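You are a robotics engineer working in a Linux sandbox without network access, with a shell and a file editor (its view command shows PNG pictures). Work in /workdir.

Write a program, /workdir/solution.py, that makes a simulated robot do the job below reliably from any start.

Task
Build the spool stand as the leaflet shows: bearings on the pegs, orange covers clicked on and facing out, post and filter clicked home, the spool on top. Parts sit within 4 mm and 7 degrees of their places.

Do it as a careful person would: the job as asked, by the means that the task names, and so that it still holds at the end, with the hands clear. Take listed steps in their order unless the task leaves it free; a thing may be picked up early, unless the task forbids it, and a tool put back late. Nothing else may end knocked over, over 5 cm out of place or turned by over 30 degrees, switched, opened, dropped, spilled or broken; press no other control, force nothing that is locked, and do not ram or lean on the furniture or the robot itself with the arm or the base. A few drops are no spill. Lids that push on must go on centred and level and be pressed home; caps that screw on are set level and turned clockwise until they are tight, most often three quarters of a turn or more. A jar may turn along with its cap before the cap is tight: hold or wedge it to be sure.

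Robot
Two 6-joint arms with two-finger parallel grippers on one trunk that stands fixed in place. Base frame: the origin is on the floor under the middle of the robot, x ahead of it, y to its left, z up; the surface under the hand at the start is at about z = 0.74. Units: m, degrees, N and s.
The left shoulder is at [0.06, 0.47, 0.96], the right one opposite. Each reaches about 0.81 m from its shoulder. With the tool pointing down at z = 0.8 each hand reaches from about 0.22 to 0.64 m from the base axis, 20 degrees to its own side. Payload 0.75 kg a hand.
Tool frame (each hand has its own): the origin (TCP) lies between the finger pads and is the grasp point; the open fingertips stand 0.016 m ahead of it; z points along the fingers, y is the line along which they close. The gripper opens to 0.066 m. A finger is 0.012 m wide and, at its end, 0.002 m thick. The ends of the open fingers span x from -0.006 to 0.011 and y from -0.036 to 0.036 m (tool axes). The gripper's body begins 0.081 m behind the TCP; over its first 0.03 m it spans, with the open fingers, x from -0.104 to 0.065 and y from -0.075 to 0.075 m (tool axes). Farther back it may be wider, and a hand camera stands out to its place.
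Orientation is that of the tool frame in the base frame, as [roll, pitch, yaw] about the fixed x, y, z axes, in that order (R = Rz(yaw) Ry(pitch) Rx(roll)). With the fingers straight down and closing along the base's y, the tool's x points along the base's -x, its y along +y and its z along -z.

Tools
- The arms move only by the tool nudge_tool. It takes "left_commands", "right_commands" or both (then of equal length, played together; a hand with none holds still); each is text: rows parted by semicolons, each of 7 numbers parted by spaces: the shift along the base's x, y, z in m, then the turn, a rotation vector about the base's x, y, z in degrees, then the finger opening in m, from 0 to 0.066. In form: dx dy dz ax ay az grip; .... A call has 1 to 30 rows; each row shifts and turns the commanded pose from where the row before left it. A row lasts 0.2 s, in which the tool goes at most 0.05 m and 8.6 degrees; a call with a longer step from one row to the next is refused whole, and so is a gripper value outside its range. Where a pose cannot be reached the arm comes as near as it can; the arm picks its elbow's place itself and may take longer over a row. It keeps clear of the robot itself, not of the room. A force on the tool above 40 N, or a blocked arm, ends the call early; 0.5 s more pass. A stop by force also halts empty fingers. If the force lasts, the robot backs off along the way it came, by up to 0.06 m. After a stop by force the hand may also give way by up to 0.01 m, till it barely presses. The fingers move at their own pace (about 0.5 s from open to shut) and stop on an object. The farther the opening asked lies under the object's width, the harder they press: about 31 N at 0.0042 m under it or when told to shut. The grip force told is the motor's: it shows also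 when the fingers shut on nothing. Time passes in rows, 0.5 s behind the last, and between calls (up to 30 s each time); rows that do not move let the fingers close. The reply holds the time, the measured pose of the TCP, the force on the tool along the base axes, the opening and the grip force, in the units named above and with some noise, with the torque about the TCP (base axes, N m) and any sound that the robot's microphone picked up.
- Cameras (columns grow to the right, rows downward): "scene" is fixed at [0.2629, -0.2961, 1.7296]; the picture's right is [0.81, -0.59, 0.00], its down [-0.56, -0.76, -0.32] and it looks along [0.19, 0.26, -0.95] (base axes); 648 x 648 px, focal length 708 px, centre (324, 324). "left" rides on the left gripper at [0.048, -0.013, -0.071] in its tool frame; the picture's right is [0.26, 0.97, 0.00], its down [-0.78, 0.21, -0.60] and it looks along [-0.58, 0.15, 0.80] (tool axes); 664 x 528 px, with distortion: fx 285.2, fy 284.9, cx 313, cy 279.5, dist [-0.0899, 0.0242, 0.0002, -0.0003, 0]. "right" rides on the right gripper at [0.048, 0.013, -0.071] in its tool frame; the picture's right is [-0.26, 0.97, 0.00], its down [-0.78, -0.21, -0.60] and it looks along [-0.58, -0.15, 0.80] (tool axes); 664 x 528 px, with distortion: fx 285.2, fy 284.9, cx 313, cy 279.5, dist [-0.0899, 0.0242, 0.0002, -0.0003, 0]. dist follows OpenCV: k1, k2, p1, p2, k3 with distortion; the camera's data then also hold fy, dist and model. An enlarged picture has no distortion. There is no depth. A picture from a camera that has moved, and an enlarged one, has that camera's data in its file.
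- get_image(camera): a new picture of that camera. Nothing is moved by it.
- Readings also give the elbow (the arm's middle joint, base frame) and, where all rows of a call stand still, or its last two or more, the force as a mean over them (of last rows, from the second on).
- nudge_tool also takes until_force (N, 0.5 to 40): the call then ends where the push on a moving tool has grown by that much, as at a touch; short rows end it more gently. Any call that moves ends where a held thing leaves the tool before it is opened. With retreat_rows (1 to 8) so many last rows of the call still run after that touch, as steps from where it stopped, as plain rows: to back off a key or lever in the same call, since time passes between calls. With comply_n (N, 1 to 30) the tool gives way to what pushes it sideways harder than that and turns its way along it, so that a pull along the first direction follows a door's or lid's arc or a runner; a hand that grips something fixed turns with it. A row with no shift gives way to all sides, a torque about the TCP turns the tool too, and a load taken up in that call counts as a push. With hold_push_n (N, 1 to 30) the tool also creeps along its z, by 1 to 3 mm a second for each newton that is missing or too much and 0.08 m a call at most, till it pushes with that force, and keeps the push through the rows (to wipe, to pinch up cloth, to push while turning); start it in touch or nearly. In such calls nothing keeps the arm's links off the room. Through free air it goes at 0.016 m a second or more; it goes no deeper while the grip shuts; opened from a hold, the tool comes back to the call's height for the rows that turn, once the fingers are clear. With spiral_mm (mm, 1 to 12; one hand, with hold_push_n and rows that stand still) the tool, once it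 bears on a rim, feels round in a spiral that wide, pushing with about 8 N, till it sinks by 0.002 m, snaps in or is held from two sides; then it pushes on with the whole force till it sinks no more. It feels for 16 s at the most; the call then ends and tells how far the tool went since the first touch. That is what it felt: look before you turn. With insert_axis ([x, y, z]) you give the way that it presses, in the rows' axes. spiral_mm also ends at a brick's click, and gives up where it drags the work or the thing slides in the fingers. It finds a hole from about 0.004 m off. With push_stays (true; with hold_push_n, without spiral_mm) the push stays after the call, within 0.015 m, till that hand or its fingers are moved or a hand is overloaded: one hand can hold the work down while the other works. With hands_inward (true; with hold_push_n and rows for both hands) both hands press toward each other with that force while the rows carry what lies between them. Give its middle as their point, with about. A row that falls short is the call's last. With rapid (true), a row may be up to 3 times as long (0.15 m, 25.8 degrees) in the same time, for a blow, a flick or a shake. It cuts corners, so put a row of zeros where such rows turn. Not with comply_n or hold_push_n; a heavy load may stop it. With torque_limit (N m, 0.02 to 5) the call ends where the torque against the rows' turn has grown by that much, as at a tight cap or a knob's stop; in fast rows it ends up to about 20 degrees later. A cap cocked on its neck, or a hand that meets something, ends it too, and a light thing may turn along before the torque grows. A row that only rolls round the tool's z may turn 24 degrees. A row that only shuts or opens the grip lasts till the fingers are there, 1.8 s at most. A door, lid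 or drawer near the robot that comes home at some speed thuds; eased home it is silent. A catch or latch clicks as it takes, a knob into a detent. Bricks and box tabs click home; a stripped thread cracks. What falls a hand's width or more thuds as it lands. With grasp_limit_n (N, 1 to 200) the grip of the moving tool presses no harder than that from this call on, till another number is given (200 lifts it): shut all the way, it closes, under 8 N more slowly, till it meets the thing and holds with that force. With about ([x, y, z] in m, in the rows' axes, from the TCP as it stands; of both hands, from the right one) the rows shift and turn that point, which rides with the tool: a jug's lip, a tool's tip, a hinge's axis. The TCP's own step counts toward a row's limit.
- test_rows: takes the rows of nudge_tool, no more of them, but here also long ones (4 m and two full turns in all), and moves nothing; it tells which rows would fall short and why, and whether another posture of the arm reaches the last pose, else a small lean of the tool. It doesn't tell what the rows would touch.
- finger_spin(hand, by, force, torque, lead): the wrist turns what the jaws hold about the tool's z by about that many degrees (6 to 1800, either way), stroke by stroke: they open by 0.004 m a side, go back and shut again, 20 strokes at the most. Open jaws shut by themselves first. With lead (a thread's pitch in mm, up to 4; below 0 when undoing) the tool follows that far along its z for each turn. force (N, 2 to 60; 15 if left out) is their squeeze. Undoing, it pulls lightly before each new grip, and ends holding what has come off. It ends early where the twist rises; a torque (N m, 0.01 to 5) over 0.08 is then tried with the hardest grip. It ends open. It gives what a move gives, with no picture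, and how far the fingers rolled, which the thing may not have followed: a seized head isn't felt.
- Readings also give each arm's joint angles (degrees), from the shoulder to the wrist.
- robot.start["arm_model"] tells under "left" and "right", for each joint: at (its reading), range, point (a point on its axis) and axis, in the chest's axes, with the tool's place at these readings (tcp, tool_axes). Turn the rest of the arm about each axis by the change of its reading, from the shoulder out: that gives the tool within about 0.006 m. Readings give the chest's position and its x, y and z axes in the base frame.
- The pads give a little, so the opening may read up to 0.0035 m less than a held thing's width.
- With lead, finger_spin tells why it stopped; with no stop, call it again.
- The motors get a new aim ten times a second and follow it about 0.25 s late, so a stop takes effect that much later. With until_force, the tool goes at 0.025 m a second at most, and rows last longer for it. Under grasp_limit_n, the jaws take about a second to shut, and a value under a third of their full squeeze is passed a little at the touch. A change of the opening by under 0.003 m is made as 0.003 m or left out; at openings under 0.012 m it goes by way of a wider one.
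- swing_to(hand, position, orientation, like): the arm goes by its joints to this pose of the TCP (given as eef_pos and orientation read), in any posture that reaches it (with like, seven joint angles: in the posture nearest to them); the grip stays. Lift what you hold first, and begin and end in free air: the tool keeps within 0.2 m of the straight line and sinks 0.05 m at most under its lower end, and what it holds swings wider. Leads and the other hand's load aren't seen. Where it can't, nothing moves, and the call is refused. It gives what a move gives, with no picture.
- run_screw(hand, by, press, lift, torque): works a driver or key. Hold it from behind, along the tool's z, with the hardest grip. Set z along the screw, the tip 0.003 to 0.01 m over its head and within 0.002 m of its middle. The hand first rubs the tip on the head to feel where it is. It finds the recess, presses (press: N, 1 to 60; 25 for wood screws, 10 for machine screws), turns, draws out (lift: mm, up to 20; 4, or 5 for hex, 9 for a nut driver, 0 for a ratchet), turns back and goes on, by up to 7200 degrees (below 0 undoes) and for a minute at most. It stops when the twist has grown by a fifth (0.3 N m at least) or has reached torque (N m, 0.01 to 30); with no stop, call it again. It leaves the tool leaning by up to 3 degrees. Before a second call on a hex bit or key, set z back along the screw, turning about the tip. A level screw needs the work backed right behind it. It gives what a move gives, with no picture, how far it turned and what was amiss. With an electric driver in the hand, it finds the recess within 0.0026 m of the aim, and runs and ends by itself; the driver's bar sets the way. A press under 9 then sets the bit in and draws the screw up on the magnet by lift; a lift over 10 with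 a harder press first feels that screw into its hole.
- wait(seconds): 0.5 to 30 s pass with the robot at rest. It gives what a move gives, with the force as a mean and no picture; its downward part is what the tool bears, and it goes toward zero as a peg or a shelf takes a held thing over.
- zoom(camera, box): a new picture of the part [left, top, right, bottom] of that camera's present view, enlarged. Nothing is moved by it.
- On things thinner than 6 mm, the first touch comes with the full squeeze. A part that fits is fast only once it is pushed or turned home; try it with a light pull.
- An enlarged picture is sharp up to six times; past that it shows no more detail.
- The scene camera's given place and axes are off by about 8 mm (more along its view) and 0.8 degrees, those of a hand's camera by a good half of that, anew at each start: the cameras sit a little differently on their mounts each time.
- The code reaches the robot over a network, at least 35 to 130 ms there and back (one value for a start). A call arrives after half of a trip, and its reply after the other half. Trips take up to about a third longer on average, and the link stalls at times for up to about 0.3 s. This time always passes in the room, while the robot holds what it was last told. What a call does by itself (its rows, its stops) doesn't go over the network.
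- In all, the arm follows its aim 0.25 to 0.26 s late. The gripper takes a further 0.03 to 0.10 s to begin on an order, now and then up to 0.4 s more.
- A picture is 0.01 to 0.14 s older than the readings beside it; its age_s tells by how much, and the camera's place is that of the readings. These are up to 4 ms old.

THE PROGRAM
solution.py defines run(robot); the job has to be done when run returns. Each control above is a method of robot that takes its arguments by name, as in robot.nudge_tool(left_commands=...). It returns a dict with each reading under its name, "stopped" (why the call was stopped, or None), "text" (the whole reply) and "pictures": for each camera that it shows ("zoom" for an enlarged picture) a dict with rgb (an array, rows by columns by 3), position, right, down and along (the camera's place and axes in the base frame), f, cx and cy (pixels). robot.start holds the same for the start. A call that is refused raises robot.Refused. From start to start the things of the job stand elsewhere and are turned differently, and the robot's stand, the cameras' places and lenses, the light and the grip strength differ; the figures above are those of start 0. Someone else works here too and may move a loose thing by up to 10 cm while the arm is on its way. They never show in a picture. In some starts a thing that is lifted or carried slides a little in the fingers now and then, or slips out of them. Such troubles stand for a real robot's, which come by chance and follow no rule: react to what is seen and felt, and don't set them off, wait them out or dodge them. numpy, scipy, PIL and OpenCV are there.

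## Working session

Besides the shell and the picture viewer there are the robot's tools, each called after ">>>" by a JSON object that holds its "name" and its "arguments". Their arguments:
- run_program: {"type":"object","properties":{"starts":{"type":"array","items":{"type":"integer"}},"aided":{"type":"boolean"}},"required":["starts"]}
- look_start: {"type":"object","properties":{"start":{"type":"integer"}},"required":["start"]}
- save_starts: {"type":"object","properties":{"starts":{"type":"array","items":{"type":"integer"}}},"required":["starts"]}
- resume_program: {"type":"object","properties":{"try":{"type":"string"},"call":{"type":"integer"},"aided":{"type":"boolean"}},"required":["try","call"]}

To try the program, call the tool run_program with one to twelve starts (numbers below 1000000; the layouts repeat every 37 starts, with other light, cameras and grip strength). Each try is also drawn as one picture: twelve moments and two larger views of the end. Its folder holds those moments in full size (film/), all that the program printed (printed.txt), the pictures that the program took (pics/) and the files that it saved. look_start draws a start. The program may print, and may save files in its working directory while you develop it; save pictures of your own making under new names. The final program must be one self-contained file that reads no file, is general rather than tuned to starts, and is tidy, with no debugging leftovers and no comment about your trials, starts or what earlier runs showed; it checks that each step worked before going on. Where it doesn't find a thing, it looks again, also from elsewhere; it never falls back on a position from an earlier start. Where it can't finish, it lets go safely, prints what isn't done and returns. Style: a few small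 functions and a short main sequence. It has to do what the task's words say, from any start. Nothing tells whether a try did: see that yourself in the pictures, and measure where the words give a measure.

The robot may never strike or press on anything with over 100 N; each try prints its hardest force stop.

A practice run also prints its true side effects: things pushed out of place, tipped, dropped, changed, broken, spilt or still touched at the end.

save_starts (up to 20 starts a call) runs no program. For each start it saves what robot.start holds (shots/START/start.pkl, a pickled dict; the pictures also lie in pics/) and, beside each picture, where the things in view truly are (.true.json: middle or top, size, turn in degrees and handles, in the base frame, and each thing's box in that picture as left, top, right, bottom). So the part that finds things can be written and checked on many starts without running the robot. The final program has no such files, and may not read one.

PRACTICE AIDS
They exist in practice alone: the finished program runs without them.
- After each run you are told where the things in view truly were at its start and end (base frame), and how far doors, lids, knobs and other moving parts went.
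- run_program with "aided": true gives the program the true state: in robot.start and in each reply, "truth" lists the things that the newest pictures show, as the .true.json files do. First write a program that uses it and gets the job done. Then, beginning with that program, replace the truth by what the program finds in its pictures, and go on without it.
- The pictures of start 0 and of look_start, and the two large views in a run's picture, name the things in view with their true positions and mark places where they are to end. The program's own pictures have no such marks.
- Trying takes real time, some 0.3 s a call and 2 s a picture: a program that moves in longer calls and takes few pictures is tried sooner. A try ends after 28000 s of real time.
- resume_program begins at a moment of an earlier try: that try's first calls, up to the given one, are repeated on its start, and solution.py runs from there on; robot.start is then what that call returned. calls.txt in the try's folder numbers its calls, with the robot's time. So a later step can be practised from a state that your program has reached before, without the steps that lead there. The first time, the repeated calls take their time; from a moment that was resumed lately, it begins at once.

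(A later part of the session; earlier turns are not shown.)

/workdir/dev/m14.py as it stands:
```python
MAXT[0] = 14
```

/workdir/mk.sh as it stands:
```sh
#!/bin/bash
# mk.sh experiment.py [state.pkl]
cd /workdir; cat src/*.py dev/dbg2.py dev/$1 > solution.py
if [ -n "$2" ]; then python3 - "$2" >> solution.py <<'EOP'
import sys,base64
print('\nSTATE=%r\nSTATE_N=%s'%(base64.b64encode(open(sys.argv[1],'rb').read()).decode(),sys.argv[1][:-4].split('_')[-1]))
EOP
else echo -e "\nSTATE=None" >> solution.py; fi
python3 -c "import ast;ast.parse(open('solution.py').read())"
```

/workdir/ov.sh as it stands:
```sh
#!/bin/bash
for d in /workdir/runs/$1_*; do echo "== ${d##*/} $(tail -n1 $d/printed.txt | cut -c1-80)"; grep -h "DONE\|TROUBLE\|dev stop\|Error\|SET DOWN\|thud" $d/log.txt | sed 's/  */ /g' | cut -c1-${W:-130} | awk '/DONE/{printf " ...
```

```bash
cd /workdir && ./mk.sh m14.py && rm -rf old/src_i2 && cp -r src old/src_i2 && wc -l solution.py && cat dev/dbg2.py | head -150
```

```text
1847 solution.py

# ---- development harness
import pickle, io, time, base64, traceback, sys
cv2.setNumThreads(1); np.set_printoptions(suppress=True, precision=1, linewidth=220)
LOG = open('log.txt', 'w'); T0 = time.process_time(); NPIC = [0]; G = globals(); LAST = {}
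def log(*a): print('%4d %5.0f' % (LAST.get('n', 0), time.process_time() - T0), *a, file=LOG, flush=True)
class Proxy:
    def __init__(s, r): s.r = r; s.start = r.start; s.Refused = r.Refused
    def __getattr__(s, k):
        def f(**kw):
            rep = getattr(s.r, k)(**kw); LAST['n'] = LAST.get('n', 0) + 1
            if k == 'zoom': LAST['zoom'] = LAST.get('zoom', 0) + 1
            if 'truth' in rep and k in ('zoom', 'get_image'): LAST['truth'] = rep['truth']
            if k not in ('zoom', 'get_image'):
                for l in rep['text'].split('\n'):
                    if 'joints allow' not in l and not l.startswith(('t:', 'stops so', 'left_', 'right_', 'chest', 'left joints', 'right joints', 'left joint', 'right joint')) and l.strip(): log('   >', l[:200])
            return rep
        return f
def overlay(view, edges):
    im = np.ascontiguousarray((np.clip(view.rgb * .62, 0, 1) ** .7 * 255).astype(np.uint8))
    for e in edges:
        if e.view is not view or not e.count: continue
        world, off, w, _ = e.match(0.3)
        for u, k in zip(view.project(world)[0], w):
            cv2.circle(im, tuple(int(round(a * 16)) for a in np.clip(u, -999, 9999)), 14, (255, 0, 255) if k > .4 else (0, 0, 255), -1, cv2.LINE_AA, 4)
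    return im
def show(edges, groups, what):
    NPIC[0] += 1; name = 'f%03d' % NPIC[0]; views = list(dict.fromkeys(e.view for e in edges))[:2]
    if views:
        ims = [overlay(v, edges) for v in views]; h = max(i.shape[0] for i in ims)
        cv2.imwrite(name + '.jpg', np.hstack([np.pad(i, ((0, h - len(i)), (0, 0), (0, 0))) for i in ims])[..., ::-1], [1, 88])
    log('  fit', name, what, ' '.join('%s %.2f' % (getattr(b.shape, 'name', 'fing')[:3], support(edges, b)) for b in dict.fromkeys(e.body for e in edges)),
        *['%s%s' % ('+'.join(getattr(m, 'arm', None) and m.arm.name[0].upper() or getattr(m.shape, 'name', 'f')[:3] for m in g.members[:1]), str(g.total).replace('  ', ' ')) for g in groups if abs(g.total).max() > .8])
_fit = fit
def fit(views, bodies, groups, reach, others=()):
    edges = _fit(views, bodies, groups, reach, others); caller = sys._getframe(1).f_code.co_name
    if caller in ('observe', 'learn_camera'): show(edges, groups, '')
    return edges
_observe = Cell.observe
def observe(cell, *a):
    if not LAST.get('replay'): dump((cell, a), 'obs_%03d_%d_%d.pkl' % (NPIC[0] + 1, LAST.get('zoom', 0), LAST['n']))
    r = _observe(cell, *a)
    if 'truth' in LAST: pickle.dump((LAST['truth'], [(e.side, e.reading, e.offsets, e.usual_offsets) for e in a[0]], cell.base.part.pose), open('true_%03d.pkl' % NPIC[0], 'wb'))
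    return r
Cell.observe = observe
MOVES = open('moves.txt', 'w'); _send = Arm.send
def send(s, aims, *a, **k):
    before = s.reading; r = _send(s, aims, *a, **k)
    print(s.side, int(bool(s.held) and s.held.shape is SPOOL), *np.r_[before, s.aim, s.reading, s.force].round(3), file=MOVES, flush=True); return r
Arm.send = send
def wrap(owner, name, after=None):
    f = getattr(owner, name) if owner else G[name]
    def g(*a, **k):
        r = f(*a, **k)
        after(r, *a)
        return r
    setattr(owner, name, g) if owner else G.__setitem__(name, g)
wrap(Arm, 'travel', lambda r, s, goal: log(' travel', s.name, goal[:3, 3], 'miss', gap(goal, s.pose), 'q', s.q.round()))
wrap(Arm, 'slide', lambda r, s, goal, *a: log(' slide', s.name, goal[:3, 3], 'miss', gap(goal, s.pose), 'F', s.force))
wrap(Arm, 'settle', lambda r, s, goal, tol, tries=8, spot=SAME, *a: log(' settle', s.name, r, 'miss', gap(goal, s.pose @ spot), 'F', s.force))
wrap(Arm, 'grip', lambda r, s, o: log(' grip', s.name, o, '%.1f' % s.width, 'F', s.force))
def gdesc(g): return 'None' if g is None else 'at %s z %s y %s w %.0f tw %s' % (g.tool[:3, 3], g.tool[:3, 2], g.tool[:3, 1], g.width, g.twist)
wrap(None, 'route', lambda r, h, c, seat, *a: log("route", seat.kind.name, '%.1f' % r[0], *([r[1][0], gdesc(r[1][1]), '=>', gdesc(r[1][2])] if r[1] else [])))
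wrap(None, 'check_hold', lambda r, arm: log('  hold', arm.name, gdesc(arm.grasp)))
wrap(None, 'calibrate', lambda r, arms, v: log('offsets', *[a.offsets for a in arms]))
wrap(None, 'gauge', lambda r, arm, seat, part, reach: log('MISS', gap(seat.at, inv(seat.on.part.pose) @ part.pose), 'tilt %.0f %.0f' % (angle(part.pose[:3, 2], Z), angle(seat.on.part.pose[:3, 2], Z))))
def idx(seat): return CELL[0].seats.index(seat)
CELL = []
wrap(None, 'fetch', lambda r, cell, seat: save(cell, 'held%d' % idx(seat)))
wrap(None, 'start_in', lambda r, arm, seat: save(arm.cell, 'in%d' % idx(seat)))
wrap(None, 'mount', lambda r, cell, seat: (log('DONE', idx(seat), seat.kind.name), save(cell, 'done%d' % idx(seat))))
def after_survey(r, cell, *a):
    log('SURVEY', *['%s%s' % (b.shape.name[:4], b.middle.round()) for b in cell.things if b not in cell.stand()[1:]]); save(cell, 'survey')
wrap(Cell, 'survey', after_survey)
wrap(None, 'find', lambda r, views, kind, rests, known: log('  find', kind.name, len(rests), *['%.2f%s' % (s, b.middle.round()) for s, b in r[:6]]))
wrap(None, 'set_down', lambda r, arm: log('SET DOWN', arm.name))
_round = Cell.look_round
def look_round(cell, arm, posts):
    views = _round(cell, arm, posts); LAST['views'] = views if arm.side < 0 else LAST['views'] + views
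    if arm.side > 0: dump((cell, [(v.arm.side, v.reading) for v in LAST['views']]), 'sur_%d_%d.pkl' % (LAST['zoom'] - len(LAST['views']), LAST['n']))
    return views
Cell.look_round = look_round
MAXT = [99]
def _init(s, m):
    Exception.__init__(s, m); log('TROUBLE', m, '<', sys._getframe(1).f_code.co_name, '<', sys._getframe(2).f_code.co_name); tru(); MAXT[0] -= 1
    if MAXT[0] == 0: save(CELL[0], 'stop'); snap(CELL[0], None); raise RuntimeError('dev stop')
Trouble.__init__ = _init
_Cell = Cell.__init__
def _cell(s, robot):
    if STATE: s.__dict__.update(load(robot).__dict__); [setattr(a, 'cell', s) for a in s.arms]
    else: _Cell(s, robot)
    CELL.append(s)
Cell.__init__ = _cell
experiment = run
def tru(names=None):
    for t in LAST.get('truth', []):
        if names is None or any(n in t['name'] for n in names): log('   T', t['name'], np.array(t['centre']) * 1e3, t.get('yaw'), t.get('tilt'), t.get('foot_top_z'))
class Pk(pickle.Pickler):
    def persistent_id(s, o):
        if isinstance(o, Proxy): return 'ROBOT'
        if isinstance(o, (Shape, type)) or o is STAND: return next((k for k, v in G.items() if v is o), None)
def dump(what, name):
    b = io.BytesIO(); Pk(b).dump(what); open(name, 'wb').write(b.getvalue())
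def save(cell, tag): dump(cell, 'state_%s_%d.pkl' % (tag, LAST['n']))
def undump(robot, data):
    class Up(pickle.Unpickler):
        def persistent_load(s, k): return robot if k == 'ROBOT' else G[k]
    return Up(io.BytesIO(data)).load()
def load(robot):
    cell = undump(robot, base64.b64decode(STATE)); LAST['n'] = STATE_N
    if isinstance(cell, tuple): cell = cell[0]
    cell.__dict__.setdefault('snaps', 0)
    for a in cell.arms:
        if not hasattr(a, 'doubt'): a.doubt, a.usual_offsets, a.aim = 1., a.offsets, a.aim - a.sag - sag(a.side, a.q)
    for a, b in zip(cell.seats, leaflet_steps(cell.base)): a.__dict__.update({k: v for k, v in b.__dict__.items() if k not in ('on', 'part', 'done') and not (k in ('tried', 'drags') and k in a.__dict__)}, done=a.__dict__.get('done', bool(a.part)))
    return cell
def run(robot):
    robot = Proxy(robot)
    try: experiment(robot)
    except Exception as e: log('dev stop' if 'dev stop' in str(e) else traceback.format_exc()); print(repr(e))
def snap(cell, points, names=None):
    ims = [overlay(a.look(points), []) for a in cell.arms]; tru(names); h = max(i.shape[0] for i in ims)
    NPIC[0] += 1; log('  snap f%03d' % NPIC[0])
    cv2.imwrite('f%03d.jpg' % NPIC[0], np.hstack([np.pad(i, ((0, h - len(i)), (0, 0), (0, 0))) for i in ims])[..., ::-1], [1, 88])
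wrap(Arm, 'bear_down', lambda r, s, goal, spot, force: log(' bear', force, 'miss', gap(goal, s.pose), 'F', s.force))

wrap(None, 'recognise', lambda r, close, views, body, known: (log('  recognise', body.shape.name, body.middle.round(), '-> %.2f' % r[0], r[1].middle.round(), 'up', r[1].pose[2, :3], 'x', r[1].pose[:2, 0]), Edges(close, r[1], known).count and show([Edges(close, r[1], known).scan(1)], [], 'close')))
_drag = drag
def drag(cell, part): log('DRAG', part.middle); _drag(cell, part)
```

>>> {"name": "run_program", "arguments": {"starts": [111,112,114,116,117,119,121], "aided": false}}

```text
start 111: the program ran to its end; ended at 1481 s after 971 calls; force stops 0; side effects: none; picture: runs/048_start111/film.png
truly, at the start (base frame, m): stand base middle [0.531, -0.173, 0.756], turned -180.0 degrees; roller frame middle [0.403, -0.016, 0.75], turned -68.0 degrees; ball bearing middle [0.494, 0.247, 0.755], turned -96.0 degrees; ball bearing middle [0.489, 0.196, 0.755], turned -96.0 degrees; roller frame middle [0.367, 0.158, 0.75], turned -85.0 degrees; ball bearing middle [0.484, 0.144, 0.755], turned -96.0 degrees; ball bearing middle [0.479, 0.092, 0.755], turned -96.0 degrees; small spool middle [0.506, -0.36, 0.817], turned 8.0 degrees; frame cover middle [0.36, 0.328, 0.744], turned -129.0 degrees; frame cover middle [0.581, 0.099, 0.744], turned -58.0 degrees; guide post middle [0.276, -0.291, 0.78], turned -121.0 degrees; dust filter middle [0.352, -0.311, 0.751], turned 4.0 degrees; bearing rack middle [0.486, 0.17, 0.748], turned -96.0 degrees; post holder middle [0.276, -0.291, 0.749], turned -121.0 degrees; red tape gun middle [0.414, 0.549, 0.769], turned 10.0 degrees
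truly, at the end (base frame, m): stand base middle [0.537, -0.171, 0.756], turned 179.0 degrees; roller frame middle [0.557, -0.194, 0.779], turned 89.0 degrees; ball bearing middle [0.515, -0.153, 0.789], turned 95.0 degrees; ball bearing middle [0.513, -0.233, 0.789], turned 86.0 degrees; roller frame middle [0.515, -0.193, 0.779], turned -91.0 degrees; ball bearing middle [0.558, -0.234, 0.789], turned -92.0 degrees; ball bearing middle [0.559, -0.154, 0.789], turned -29.0 degrees; small spool middle [0.536, -0.194, 0.859], turned -89.0 degrees; frame cover middle [0.505, -0.193, 0.788], turned -91.0 degrees; frame cover middle [0.567, -0.194, 0.788], turned -91.0 degrees; guide post middle [0.539, -0.098, 0.79], turned -2.0 degrees; dust filter middle [0.539, -0.098, 0.831], turned 179.0 degrees; post holder middle [0.277, -0.29, 0.749], turned -121.0 degrees; red tape gun middle [0.414, 0.549, 0.769], turned 10.0 degrees; spool chock middle [0.506, -0.36, 0.75], turned -82.0 degrees; bearing rack middle [0.487, 0.169, 0.748], turned -96.0 degrees
The spool stand is built.

start 112: the program ran to its end; ended at 1416 s after 958 calls; force stops 0; side effects: none; picture: runs/048_start112/film.png
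truly, at the start (base frame, m): stand base middle [0.529, -0.16, 0.756], turned 177.0 degrees; roller frame middle [0.311, -0.109, 0.75], turned -16.0 degrees; ball bearing middle [0.481, 0.252, 0.755], turned -68.0 degrees; ball bearing middle [0.5, 0.204, 0.755], turned -68.0 degrees; roller frame middle [0.324, 0.319, 0.75], turned -98.0 degrees; ball bearing middle [0.52, 0.156, 0.755], turned -68.0 degrees; ball bearing middle [0.539, 0.108, 0.755], turned -68.0 degrees; small spool middle [0.434, -0.36, 0.817], turned 17.0 degrees; frame cover middle [0.497, -0.007, 0.744], turned 170.0 degrees; frame cover middle [0.354, 0.129, 0.744], turned 154.0 degrees; guide post middle [0.318, -0.262, 0.78], turned -97.0 degrees; dust filter middle [0.287, -0.351, 0.751], turned 174.0 degrees; bearing rack middle [0.51, 0.18, 0.748], turned -68.0 degrees; post holder middle [0.318, -0.262, 0.749], turned -97.0 degrees; spool chock middle [0.434, -0.36, 0.75], turned -73.0 degrees; red tape gun middle [0.414, 0.549, 0.769], turned 10.0 degrees
truly, at the end (base frame, m): stand base middle [0.53, -0.16, 0.756], turned 177.0 degrees; roller frame middle [0.508, -0.181, 0.779], turned -93.0 degrees; ball bearing middle [0.509, -0.141, 0.789], turned -93.0 degrees; ball bearing middle [0.505, -0.221, 0.789], turned -92.0 degrees; roller frame middle [0.549, -0.183, 0.779], turned 87.0 degrees; ball bearing middle [0.549, -0.223, 0.789], turned -90.0 degrees; ball bearing middle [0.553, -0.143, 0.789], turned -90.0 degrees; small spool middle [0.53, -0.182, 0.859], turned 95.0 degrees; frame cover middle [0.56, -0.184, 0.788], turned 87.0 degrees; frame cover middle [0.498, -0.181, 0.788], turned -93.0 degrees; guide post middle [0.534, -0.087, 0.79], turned -3.0 degrees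; dust filter middle [0.534, -0.087, 0.831], turned 177.0 degrees; post holder middle [0.318, -0.261, 0.749], turned -97.0 degrees; spool chock middle [0.434, -0.36, 0.75], turned -73.0 degrees; red tape gun middle [0.414, 0.549, 0.769], turned 10.0 degrees; bearing rack middle [0.511, 0.18, 0.748], turned -68.0 degrees
The spool stand is built.

start 114: the program ran to its end; ended at 1635 s after 1061 calls; force stops 0; side effects: none; picture: runs/048_start114/film.png
truly, at the start (base frame, m): stand base middle [0.433, -0.296, 0.756], turned -88.0 degrees; roller frame middle [0.624, -0.304, 0.75], turned -106.0 degrees; ball bearing middle [0.455, -0.033, 0.755], turned -69.0 degrees; ball bearing middle [0.473, -0.081, 0.755], turned -69.0 degrees; roller frame middle [0.499, 0.084, 0.75], turned -102.0 degrees; ball bearing middle [0.492, -0.13, 0.755], turned -69.0 degrees; ball bearing middle [0.51, -0.178, 0.755], turned -69.0 degrees; small spool middle [0.492, -0.521, 0.817], turned 27.0 degrees; frame cover middle [0.636, -0.058, 0.744], turned -87.0 degrees; frame cover middle [0.382, 0.157, 0.744], turned 70.0 degrees; guide post middle [0.372, -0.45, 0.78], turned -99.0 degrees; dust filter middle [0.31, -0.522, 0.751], turned 108.0 degrees; bearing rack middle [0.482, -0.106, 0.748], turned -69.0 degrees; post holder middle [0.372, -0.45, 0.749], turned -99.0 degrees; spool chock middle [0.492, -0.521, 0.75], turned -63.0 degrees
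truly, at the end (base frame, m): stand base middle [0.433, -0.297, 0.756], turned -88.0 degrees; roller frame middle [0.456, -0.276, 0.779], turned -178.0 degrees; ball bearing middle [0.416, -0.276, 0.789], turned 3.0 degrees; ball bearing middle [0.497, -0.318, 0.789], turned 177.0 degrees; roller frame middle [0.457, -0.317, 0.779], turned 2.0 degrees; ball bearing middle [0.496, -0.273, 0.789], turned 10.0 degrees; ball bearing middle [0.417, -0.32, 0.789], turned -174.0 degrees; small spool middle [0.456, -0.297, 0.859], turned 164.0 degrees; frame cover middle [0.455, -0.266, 0.788], turned 2.0 degrees; frame cover middle [0.457, -0.328, 0.788], turned -178.0 degrees; guide post middle [0.36, -0.299, 0.79], turned -89.0 degrees; dust filter middle [0.36, -0.299, 0.831], turned -90.0 degrees; post holder middle [0.373, -0.451, 0.749], turned -98.0 degrees; red tape gun middle [0.464, 0.399, 0.769], turned 10.0 degrees; brown carton right bottom flap middle [0.338, 0.605, 0.744], turned to -0.0 degrees (shut 90.0, open 0.0); brown carton back bottom flap middle [0.334, 0.635, 0.751], turned to 0.0 degrees (shut 90.0, open 0.0)
truly, parts that move: brown carton right bottom flap turns from 90 (shut) to 0 (open) degrees: -0 at the start, -0 to -0 on the way, -0 at the end; brown carton back bottom flap turns from 90 (shut) to 0 (open) degrees: 0 at the start, 0 to 0 on the way, 0 at the end; brown carton right wall turns from 90 (shut) to 0 (open) degrees: 2 at the start, 2 to 2 on the way, 2 at the end
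Trying again: the cover had to be dragged within reach first.
The spool stand is built.

start 116: the program ran to its end; ended at 1504 s after 975 calls; force stops 0; side effects: none; picture: runs/048_start116/film.png
truly, at the start (base frame, m): stand base middle [0.446, -0.138, 0.756], turned -82.0 degrees; roller frame middle [0.379, 0.032, 0.75], turned 50.0 degrees; ball bearing middle [0.525, 0.211, 0.755], turned -87.0 degrees; ball bearing middle [0.527, 0.159, 0.755], turned -87.0 degrees; roller frame middle [0.505, 0.332, 0.75], turned -69.0 degrees; ball bearing middle [0.53, 0.107, 0.755], turned -87.0 degrees; ball bearing middle [0.533, 0.055, 0.755], turned -87.0 degrees; small spool middle [0.46, -0.283, 0.817], turned -10.0 degrees; frame cover middle [0.285, -0.007, 0.744], turned 86.0 degrees; frame cover middle [0.304, 0.187, 0.744], turned -23.0 degrees; guide post middle [0.313, -0.287, 0.78], turned -87.0 degrees; dust filter middle [0.374, -0.431, 0.751], turned 101.0 degrees; bearing rack middle [0.529, 0.133, 0.748], turned -87.0 degrees; post holder middle [0.313, -0.287, 0.749], turned -87.0 degrees; spool chock middle [0.46, -0.283, 0.75], turned -100.0 degrees; red tape gun middle [0.414, 0.549, 0.769], turned 10.0 degrees
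truly, at the end (base frame, m): stand base middle [0.446, -0.143, 0.756], turned -84.0 degrees; roller frame middle [0.467, -0.121, 0.779], turned -174.0 degrees; ball bearing middle [0.431, -0.167, 0.789], turned -177.0 degrees; ball bearing middle [0.511, -0.159, 0.789], turned 2.0 degrees; roller frame middle [0.471, -0.162, 0.779], turned 6.0 degrees; ball bearing middle [0.506, -0.116, 0.789], turned 6.0 degrees; ball bearing middle [0.427, -0.124, 0.789], turned 9.0 degrees; small spool middle [0.469, -0.143, 0.859], turned 18.0 degrees; frame cover middle [0.466, -0.111, 0.789], turned 6.0 degrees; frame cover middle [0.472, -0.172, 0.788], turned 6.0 degrees; guide post middle [0.373, -0.151, 0.79], turned -84.0 degrees; dust filter middle [0.373, -0.151, 0.831], turned 97.0 degrees; post holder middle [0.314, -0.287, 0.749], turned -87.0 degrees; red tape gun middle [0.414, 0.549, 0.769], turned 10.0 degrees; spool chock middle [0.46, -0.283, 0.75], turned -100.0 degrees
The spool stand is built.

start 117: the program ran to its end; ended at 1515 s after 953 calls; force stops 0; side effects: none; picture: runs/048_start117/film.png
truly, at the start (base frame, m): stand base middle [0.507, -0.273, 0.756], turned 17.0 degrees; roller frame middle [0.421, -0.061, 0.75], turned -85.0 degrees; ball bearing middle [0.52, 0.055, 0.755], turned -76.0 degrees; ball bearing middle [0.532, 0.005, 0.755], turned -76.0 degrees; roller frame middle [0.3, 0.152, 0.75], turned -144.0 degrees; ball bearing middle [0.544, -0.046, 0.755], turned -76.0 degrees; ball bearing middle [0.557, -0.096, 0.755], turned -76.0 degrees; small spool middle [0.513, -0.479, 0.817], turned 19.0 degrees; frame cover middle [0.299, -0.204, 0.744], turned 55.0 degrees; frame cover middle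 [0.341, -0.047, 0.744], turned 81.0 degrees; guide post middle [0.373, -0.45, 0.78], turned -80.0 degrees; dust filter middle [0.286, -0.326, 0.751], turned -61.0 degrees; bearing rack middle [0.538, -0.02, 0.748], turned -76.0 degrees; post holder middle [0.373, -0.45, 0.749], turned -80.0 degrees; red tape gun middle [0.414, 0.399, 0.769], turned 10.0 degrees; spool chock middle [0.513, -0.479, 0.75], turned -71.0 degrees
truly, at the end (base frame, m): stand base middle [0.507, -0.273, 0.756], turned 16.0 degrees; roller frame middle [0.481, -0.256, 0.779], turned -74.0 degrees; ball bearing middle [0.534, -0.284, 0.789], turned -74.0 degrees; ball bearing middle [0.49, -0.295, 0.789], turned -77.0 degrees; roller frame middle [0.521, -0.246, 0.779], turned 106.0 degrees; ball bearing middle [0.469, -0.218, 0.789], turned 102.0 degrees; ball bearing middle [0.512, -0.207, 0.789], turned 109.0 degrees; small spool middle [0.501, -0.251, 0.859], turned 130.0 degrees; frame cover middle [0.531, -0.243, 0.788], turned 106.0 degrees; frame cover middle [0.471, -0.259, 0.788], turned -74.0 degrees; guide post middle [0.527, -0.344, 0.79], turned 16.0 degrees; dust filter middle [0.527, -0.344, 0.831], turned -164.0 degrees; red tape gun middle [0.414, 0.399, 0.769], turned 10.0 degrees; post holder middle [0.373, -0.451, 0.749], turned -80.0 degrees; brown carton right bottom flap middle [0.287, 0.605, 0.744], turned to -0.0 degrees (shut 90.0, open 0.0); brown carton right wall middle [0.37, 0.605, 0.744], turned to 2.0 degrees (shut 90.0, open 0.0)
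truly, parts that move: brown carton back bottom flap turns from 90 (shut) to 0 (open) degrees: 0 at the start, 0 to 0 on the way, 0 at the end; brown carton back wall turns from 90 (shut) to 0 (open) degrees: 178 at the start, 178 to 178 on the way, 178 at the end; brown carton right wall turns from 90 (shut) to 0 (open) degrees: 2 at the start, 2 to 2 on the way, 2 at the end; brown carton right bottom flap turns from 90 (shut) to 0 (open) degrees: -0 at the start, -0 to -0 on the way, -0 at the end
The spool stand is built.

start 119: the program ran to its end; ended at 1541 s after 1066 calls; force stops 0; side effects: none; picture: runs/048_start119/film.png
truly, at the start (base frame, m): stand base middle [0.494, -0.167, 0.756], turned 33.0 degrees; roller frame middle [0.575, 0.083, 0.75], turned 80.0 degrees; ball bearing middle [0.508, 0.146, 0.755], turned -90.0 degrees; ball bearing middle [0.508, 0.094, 0.755], turned -90.0 degrees; roller frame middle [0.391, 0.022, 0.75], turned 157.0 degrees; ball bearing middle [0.508, 0.042, 0.755], turned -90.0 degrees; ball bearing middle [0.507, -0.01, 0.755], turned -90.0 degrees; small spool middle [0.368, -0.418, 0.817], turned 16.0 degrees; frame cover middle [0.437, 0.192, 0.744], turned -98.0 degrees; frame cover middle [0.297, 0.063, 0.744], turned 85.0 degrees; guide post middle [0.315, -0.278, 0.78], turned -87.0 degrees; dust filter middle [0.287, -0.168, 0.751], turned -148.0 degrees; post holder middle [0.315, -0.278, 0.749], turned -87.0 degrees; bearing rack middle [0.508, 0.068, 0.748], turned -90.0 degrees; spool chock middle [0.368, -0.418, 0.75], turned -74.0 degrees
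truly, at the end (base frame, m): stand base middle [0.496, -0.165, 0.756], turned 33.0 degrees; roller frame middle [0.466, -0.157, 0.779], turned -57.0 degrees; ball bearing middle [0.524, -0.167, 0.789], turned -54.0 degrees; ball bearing middle [0.481, -0.1, 0.789], turned -55.0 degrees; roller frame middle [0.501, -0.135, 0.779], turned 123.0 degrees; ball bearing middle [0.443, -0.124, 0.789], turned -66.0 degrees; small spool middle [0.484, -0.146, 0.859], turned -55.0 degrees; frame cover middle [0.458, -0.163, 0.788], turned 123.0 degrees; frame cover middle [0.51, -0.129, 0.788], turned 123.0 degrees; guide post middle [0.536, -0.227, 0.79], turned -147.0 degrees; dust filter middle [0.536, -0.227, 0.831], turned -147.0 degrees; spool chock middle [0.368, -0.418, 0.75], turned -74.0 degrees; post holder middle [0.315, -0.278, 0.749], turned -87.0 degrees; red tape gun middle [0.414, 0.499, 0.769], turned 10.0 degrees; brown carton right wall middle [0.37, 0.705, 0.744], turned to 2.0 degrees (shut 90.0, open 0.0); brown carton back wall middle [0.37, 0.735, 0.751], turned to 178.0 degrees (shut 90.0, open 0.0)
truly, parts that move: brown carton right wall turns from 90 (shut) to 0 (open) degrees: 2 at the start, 2 to 2 on the way, 2 at the end; brown carton right bottom flap turns from 90 (shut) to 0 (open) degrees: -0 at the start, -0 to -0 on the way, -0 at the end; brown carton back wall turns from 90 (shut) to 0 (open) degrees: 178 at the start, 178 to 178 on the way, 178 at the end
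The spool stand is built.

start 121: the program ran to its end; ended at 1689 s after 1107 calls; force stops 0; side effects: none; picture: runs/048_start121/film.png
truly, at the start (base frame, m): stand base middle [0.543, -0.252, 0.756], turned 23.0 degrees; roller frame middle [0.367, -0.291, 0.75], turned -80.0 degrees; ball bearing middle [0.515, 0.122, 0.755], turned -91.0 degrees; ball bearing middle [0.514, 0.07, 0.755], turned -91.0 degrees; roller frame middle [0.354, -0.144, 0.75], turned -20.0 degrees; ball bearing middle [0.512, 0.018, 0.755], turned -91.0 degrees; ball bearing middle [0.511, -0.034, 0.755], turned -91.0 degrees; small spool middle [0.383, -0.521, 0.817], turned 16.0 degrees; frame cover middle [0.406, 0.011, 0.744], turned -167.0 degrees; frame cover middle [0.334, 0.19, 0.744], turned -114.0 degrees; guide post middle [0.322, -0.402, 0.78], turned -94.0 degrees; dust filter middle [0.295, -0.276, 0.751], turned 88.0 degrees; post holder middle [0.322, -0.402, 0.749], turned -94.0 degrees; bearing rack middle [0.513, 0.044, 0.748], turned -91.0 degrees; spool chock middle [0.383, -0.521, 0.75], turned -74.0 degrees; red tape gun middle [0.464, 0.399, 0.769], turned 10.0 degrees
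truly, at the end (base frame, m): stand base middle [0.542, -0.253, 0.756], turned 23.0 degrees; roller frame middle [0.553, -0.225, 0.779], turned 113.0 degrees; ball bearing middle [0.569, -0.261, 0.789], turned -65.0 degrees; ball bearing middle [0.539, -0.187, 0.789], turned -95.0 degrees; roller frame middle [0.515, -0.24, 0.779], turned -67.0 degrees; ball bearing middle [0.528, -0.277, 0.789], turned -70.0 degrees; ball bearing middle [0.498, -0.203, 0.789], turned 110.0 degrees; small spool middle [0.534, -0.232, 0.859], turned 112.0 degrees; frame cover middle [0.505, -0.244, 0.788], turned 113.0 degrees; frame cover middle [0.563, -0.221, 0.788], turned -67.0 degrees; guide post middle [0.571, -0.321, 0.79], turned -158.0 degrees; dust filter middle [0.571, -0.321, 0.831], turned -157.0 degrees; post holder middle [0.322, -0.402, 0.749], turned -94.0 degrees; spool chock middle [0.383, -0.521, 0.75], turned -74.0 degrees; red tape gun middle [0.464, 0.399, 0.769], turned 10.0 degrees; brown carton right bottom flap middle [0.338, 0.605, 0.744], turned to -0.0 degrees (shut 90.0, open 0.0)
truly, parts that move: brown carton right bottom flap turns from 90 (shut) to 0 (open) degrees: -0 at the start, -0 to -0 on the way, -0 at the end; brown carton back bottom flap turns from 90 (shut) to 0 (open) degrees: 0 at the start, 0 to 0 on the way, 0 at the end; brown carton right wall turns from 90 (shut) to 0 (open) degrees: 2 at the start, 2 to 2 on the way, 2 at the end; brown carton right top flap turns from 90 (shut) to 0 (open) degrees: -0 at the start, -0 to -0 on the way, -0 at the end
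Trying again: the frame is not where it was.
The spool stand is built.
```

```bash
cd /workdir && ./ov.sh 048 && grep -n "DONE\|grip .* 0 " runs/048_start119/log.txt | sed 's/  */ /g' | cut -c1-60 | awk '{printf "%s | ", $0} /DONE/{print ""}' | sed 's/F \[[^|]*|/|/g' | cut -c1-600; ls runs/048_start119 | grep -v "^f[0-9]\|^obs\|^state"; ls runs/048_start119/film
```

```text
== 048_start111 The spool stand is built.
0:132 1:202 2:297 3:386 4:461 5:567 6:683 7:771 8:833 9:928 10:969 
== 048_start112 The spool stand is built.
0:122 1:230 2:338 3:414 4:497 5:581 6:674 7:765 8:810 9:902 10:956 
== 048_start114 The spool stand is built.
0:128 1:221 2:330 3:438 4:524 5:638 6:740 
 755 208 TROUBLE the cover had to be dragged within reach first < drag < drag
7:897 8:952 9:1005 10:1058 
== 048_start116 The spool stand is built.
0:126 1:213 2:309 3:408 4:482 5:587 6:680 7:766 8:819 9:926 10:973 
== 048_start117 The spool stand is built.
0:132 1:200 2:304 3:412 4:513 5:585 6:681 7:758 8:809 9:907 10:950 
== 048_start119 The spool stand is built.
0:122 1:203 2:307 3:409 4:530 5:626 6:718 7:801 8:916 9:1003 10:1063 
== 048_start121 The spool stand is built.
0:181 
 185 77 TROUBLE the frame is not where it was < approach < take
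1:308 2:409 3:535 4:640 5:716 6:809 7:890 8:947 9:1045 10:1104 
71: 58 65 grip left 0 48.6 | 87: 79 66 grip right 0 14.4 | 127: 122 71 DONE 0 frame | 
139: 138 72 grip left 0 26.6 | 155: 153 73 grip right 0 14.4 | 198: 203 80 DONE 1 frame | 
210: 213 87 grip left 0 20.8 | 226: 235 89 grip right 0 20.8 | 272: 286 98 grip right 0 19.5 | 279: 295 98 grip right 0 14.4 | 286: 304 99 grip right 0 13.1 | 290: 307 99 DONE 2 bearing | 
302: 317 106 grip left 0 20.8 | 318: 339 108 grip right 0 20.8 | 357: 381 115 grip right 0 19.5 | 364: 390 115 grip right 0 17.0 | 371: 399 115 grip right 0 15.0 | 378: 406 116 grip right 0 13.4 | 382: 409 116 DONE 3 bearing | 
394: 417 118 grip left 0 26.9 | 410: 434 120 grip right 0 8.0 | 479: 527 137 grip right 0 23.4 | 483: 530 137 DONE 4 cover | 
495: 543 143 grip left 0 20.5 | 511: 564 145 grip right 0 20.5 | 550: 606 153 grip right 0 19.5 | 557: 614 154 grip right 0 15.7 | 564: 623 154 grip right 0 13.4 | 568: 626 154 DONE 5 bearing | 
580: 638 157 grip left 0 20.8 | 596: 655 159 grip right 0 20.8 | 638: 700 167 grip right 0 19.5 | 645: 708 167 grip right 0 15.7 | 652: 715 168 grip right 0 13.4 | 656: 718 168 DONE 6 bearing | 
668: 729 169 grip left 0 26.9 | 684: 747 171 grip right 0 7.7 | 727: 798 180 grip right 0 23.4 | 731: 801 180 DONE 7 cover | 
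742: 815 181 grip right 0 15.0 | 815: 916 206 DONE 8 post | 
827: 925 208 grip right 0 22.7 | 843: 941 209 grip left 0 21.1 | 860: 964 210 grip right 0 22.7 | 900:1003 219 DONE 9 filter | 
912:1015 219 grip right 0 44.8 | 950:1063 230 DONE 10 spool | 
calls.txt
film
film.png
log.txt
moves.txt
pics
printed.txt
solution.py
sur_0_24.pkl
00_0s.png
01_68s.png
02_116s.png
03_172s.png
04_239s.png
05_352s.png
06_543s.png
07_755s.png
08_986s.png
09_1156s.png
10_1354s.png
11_1541s.png
```

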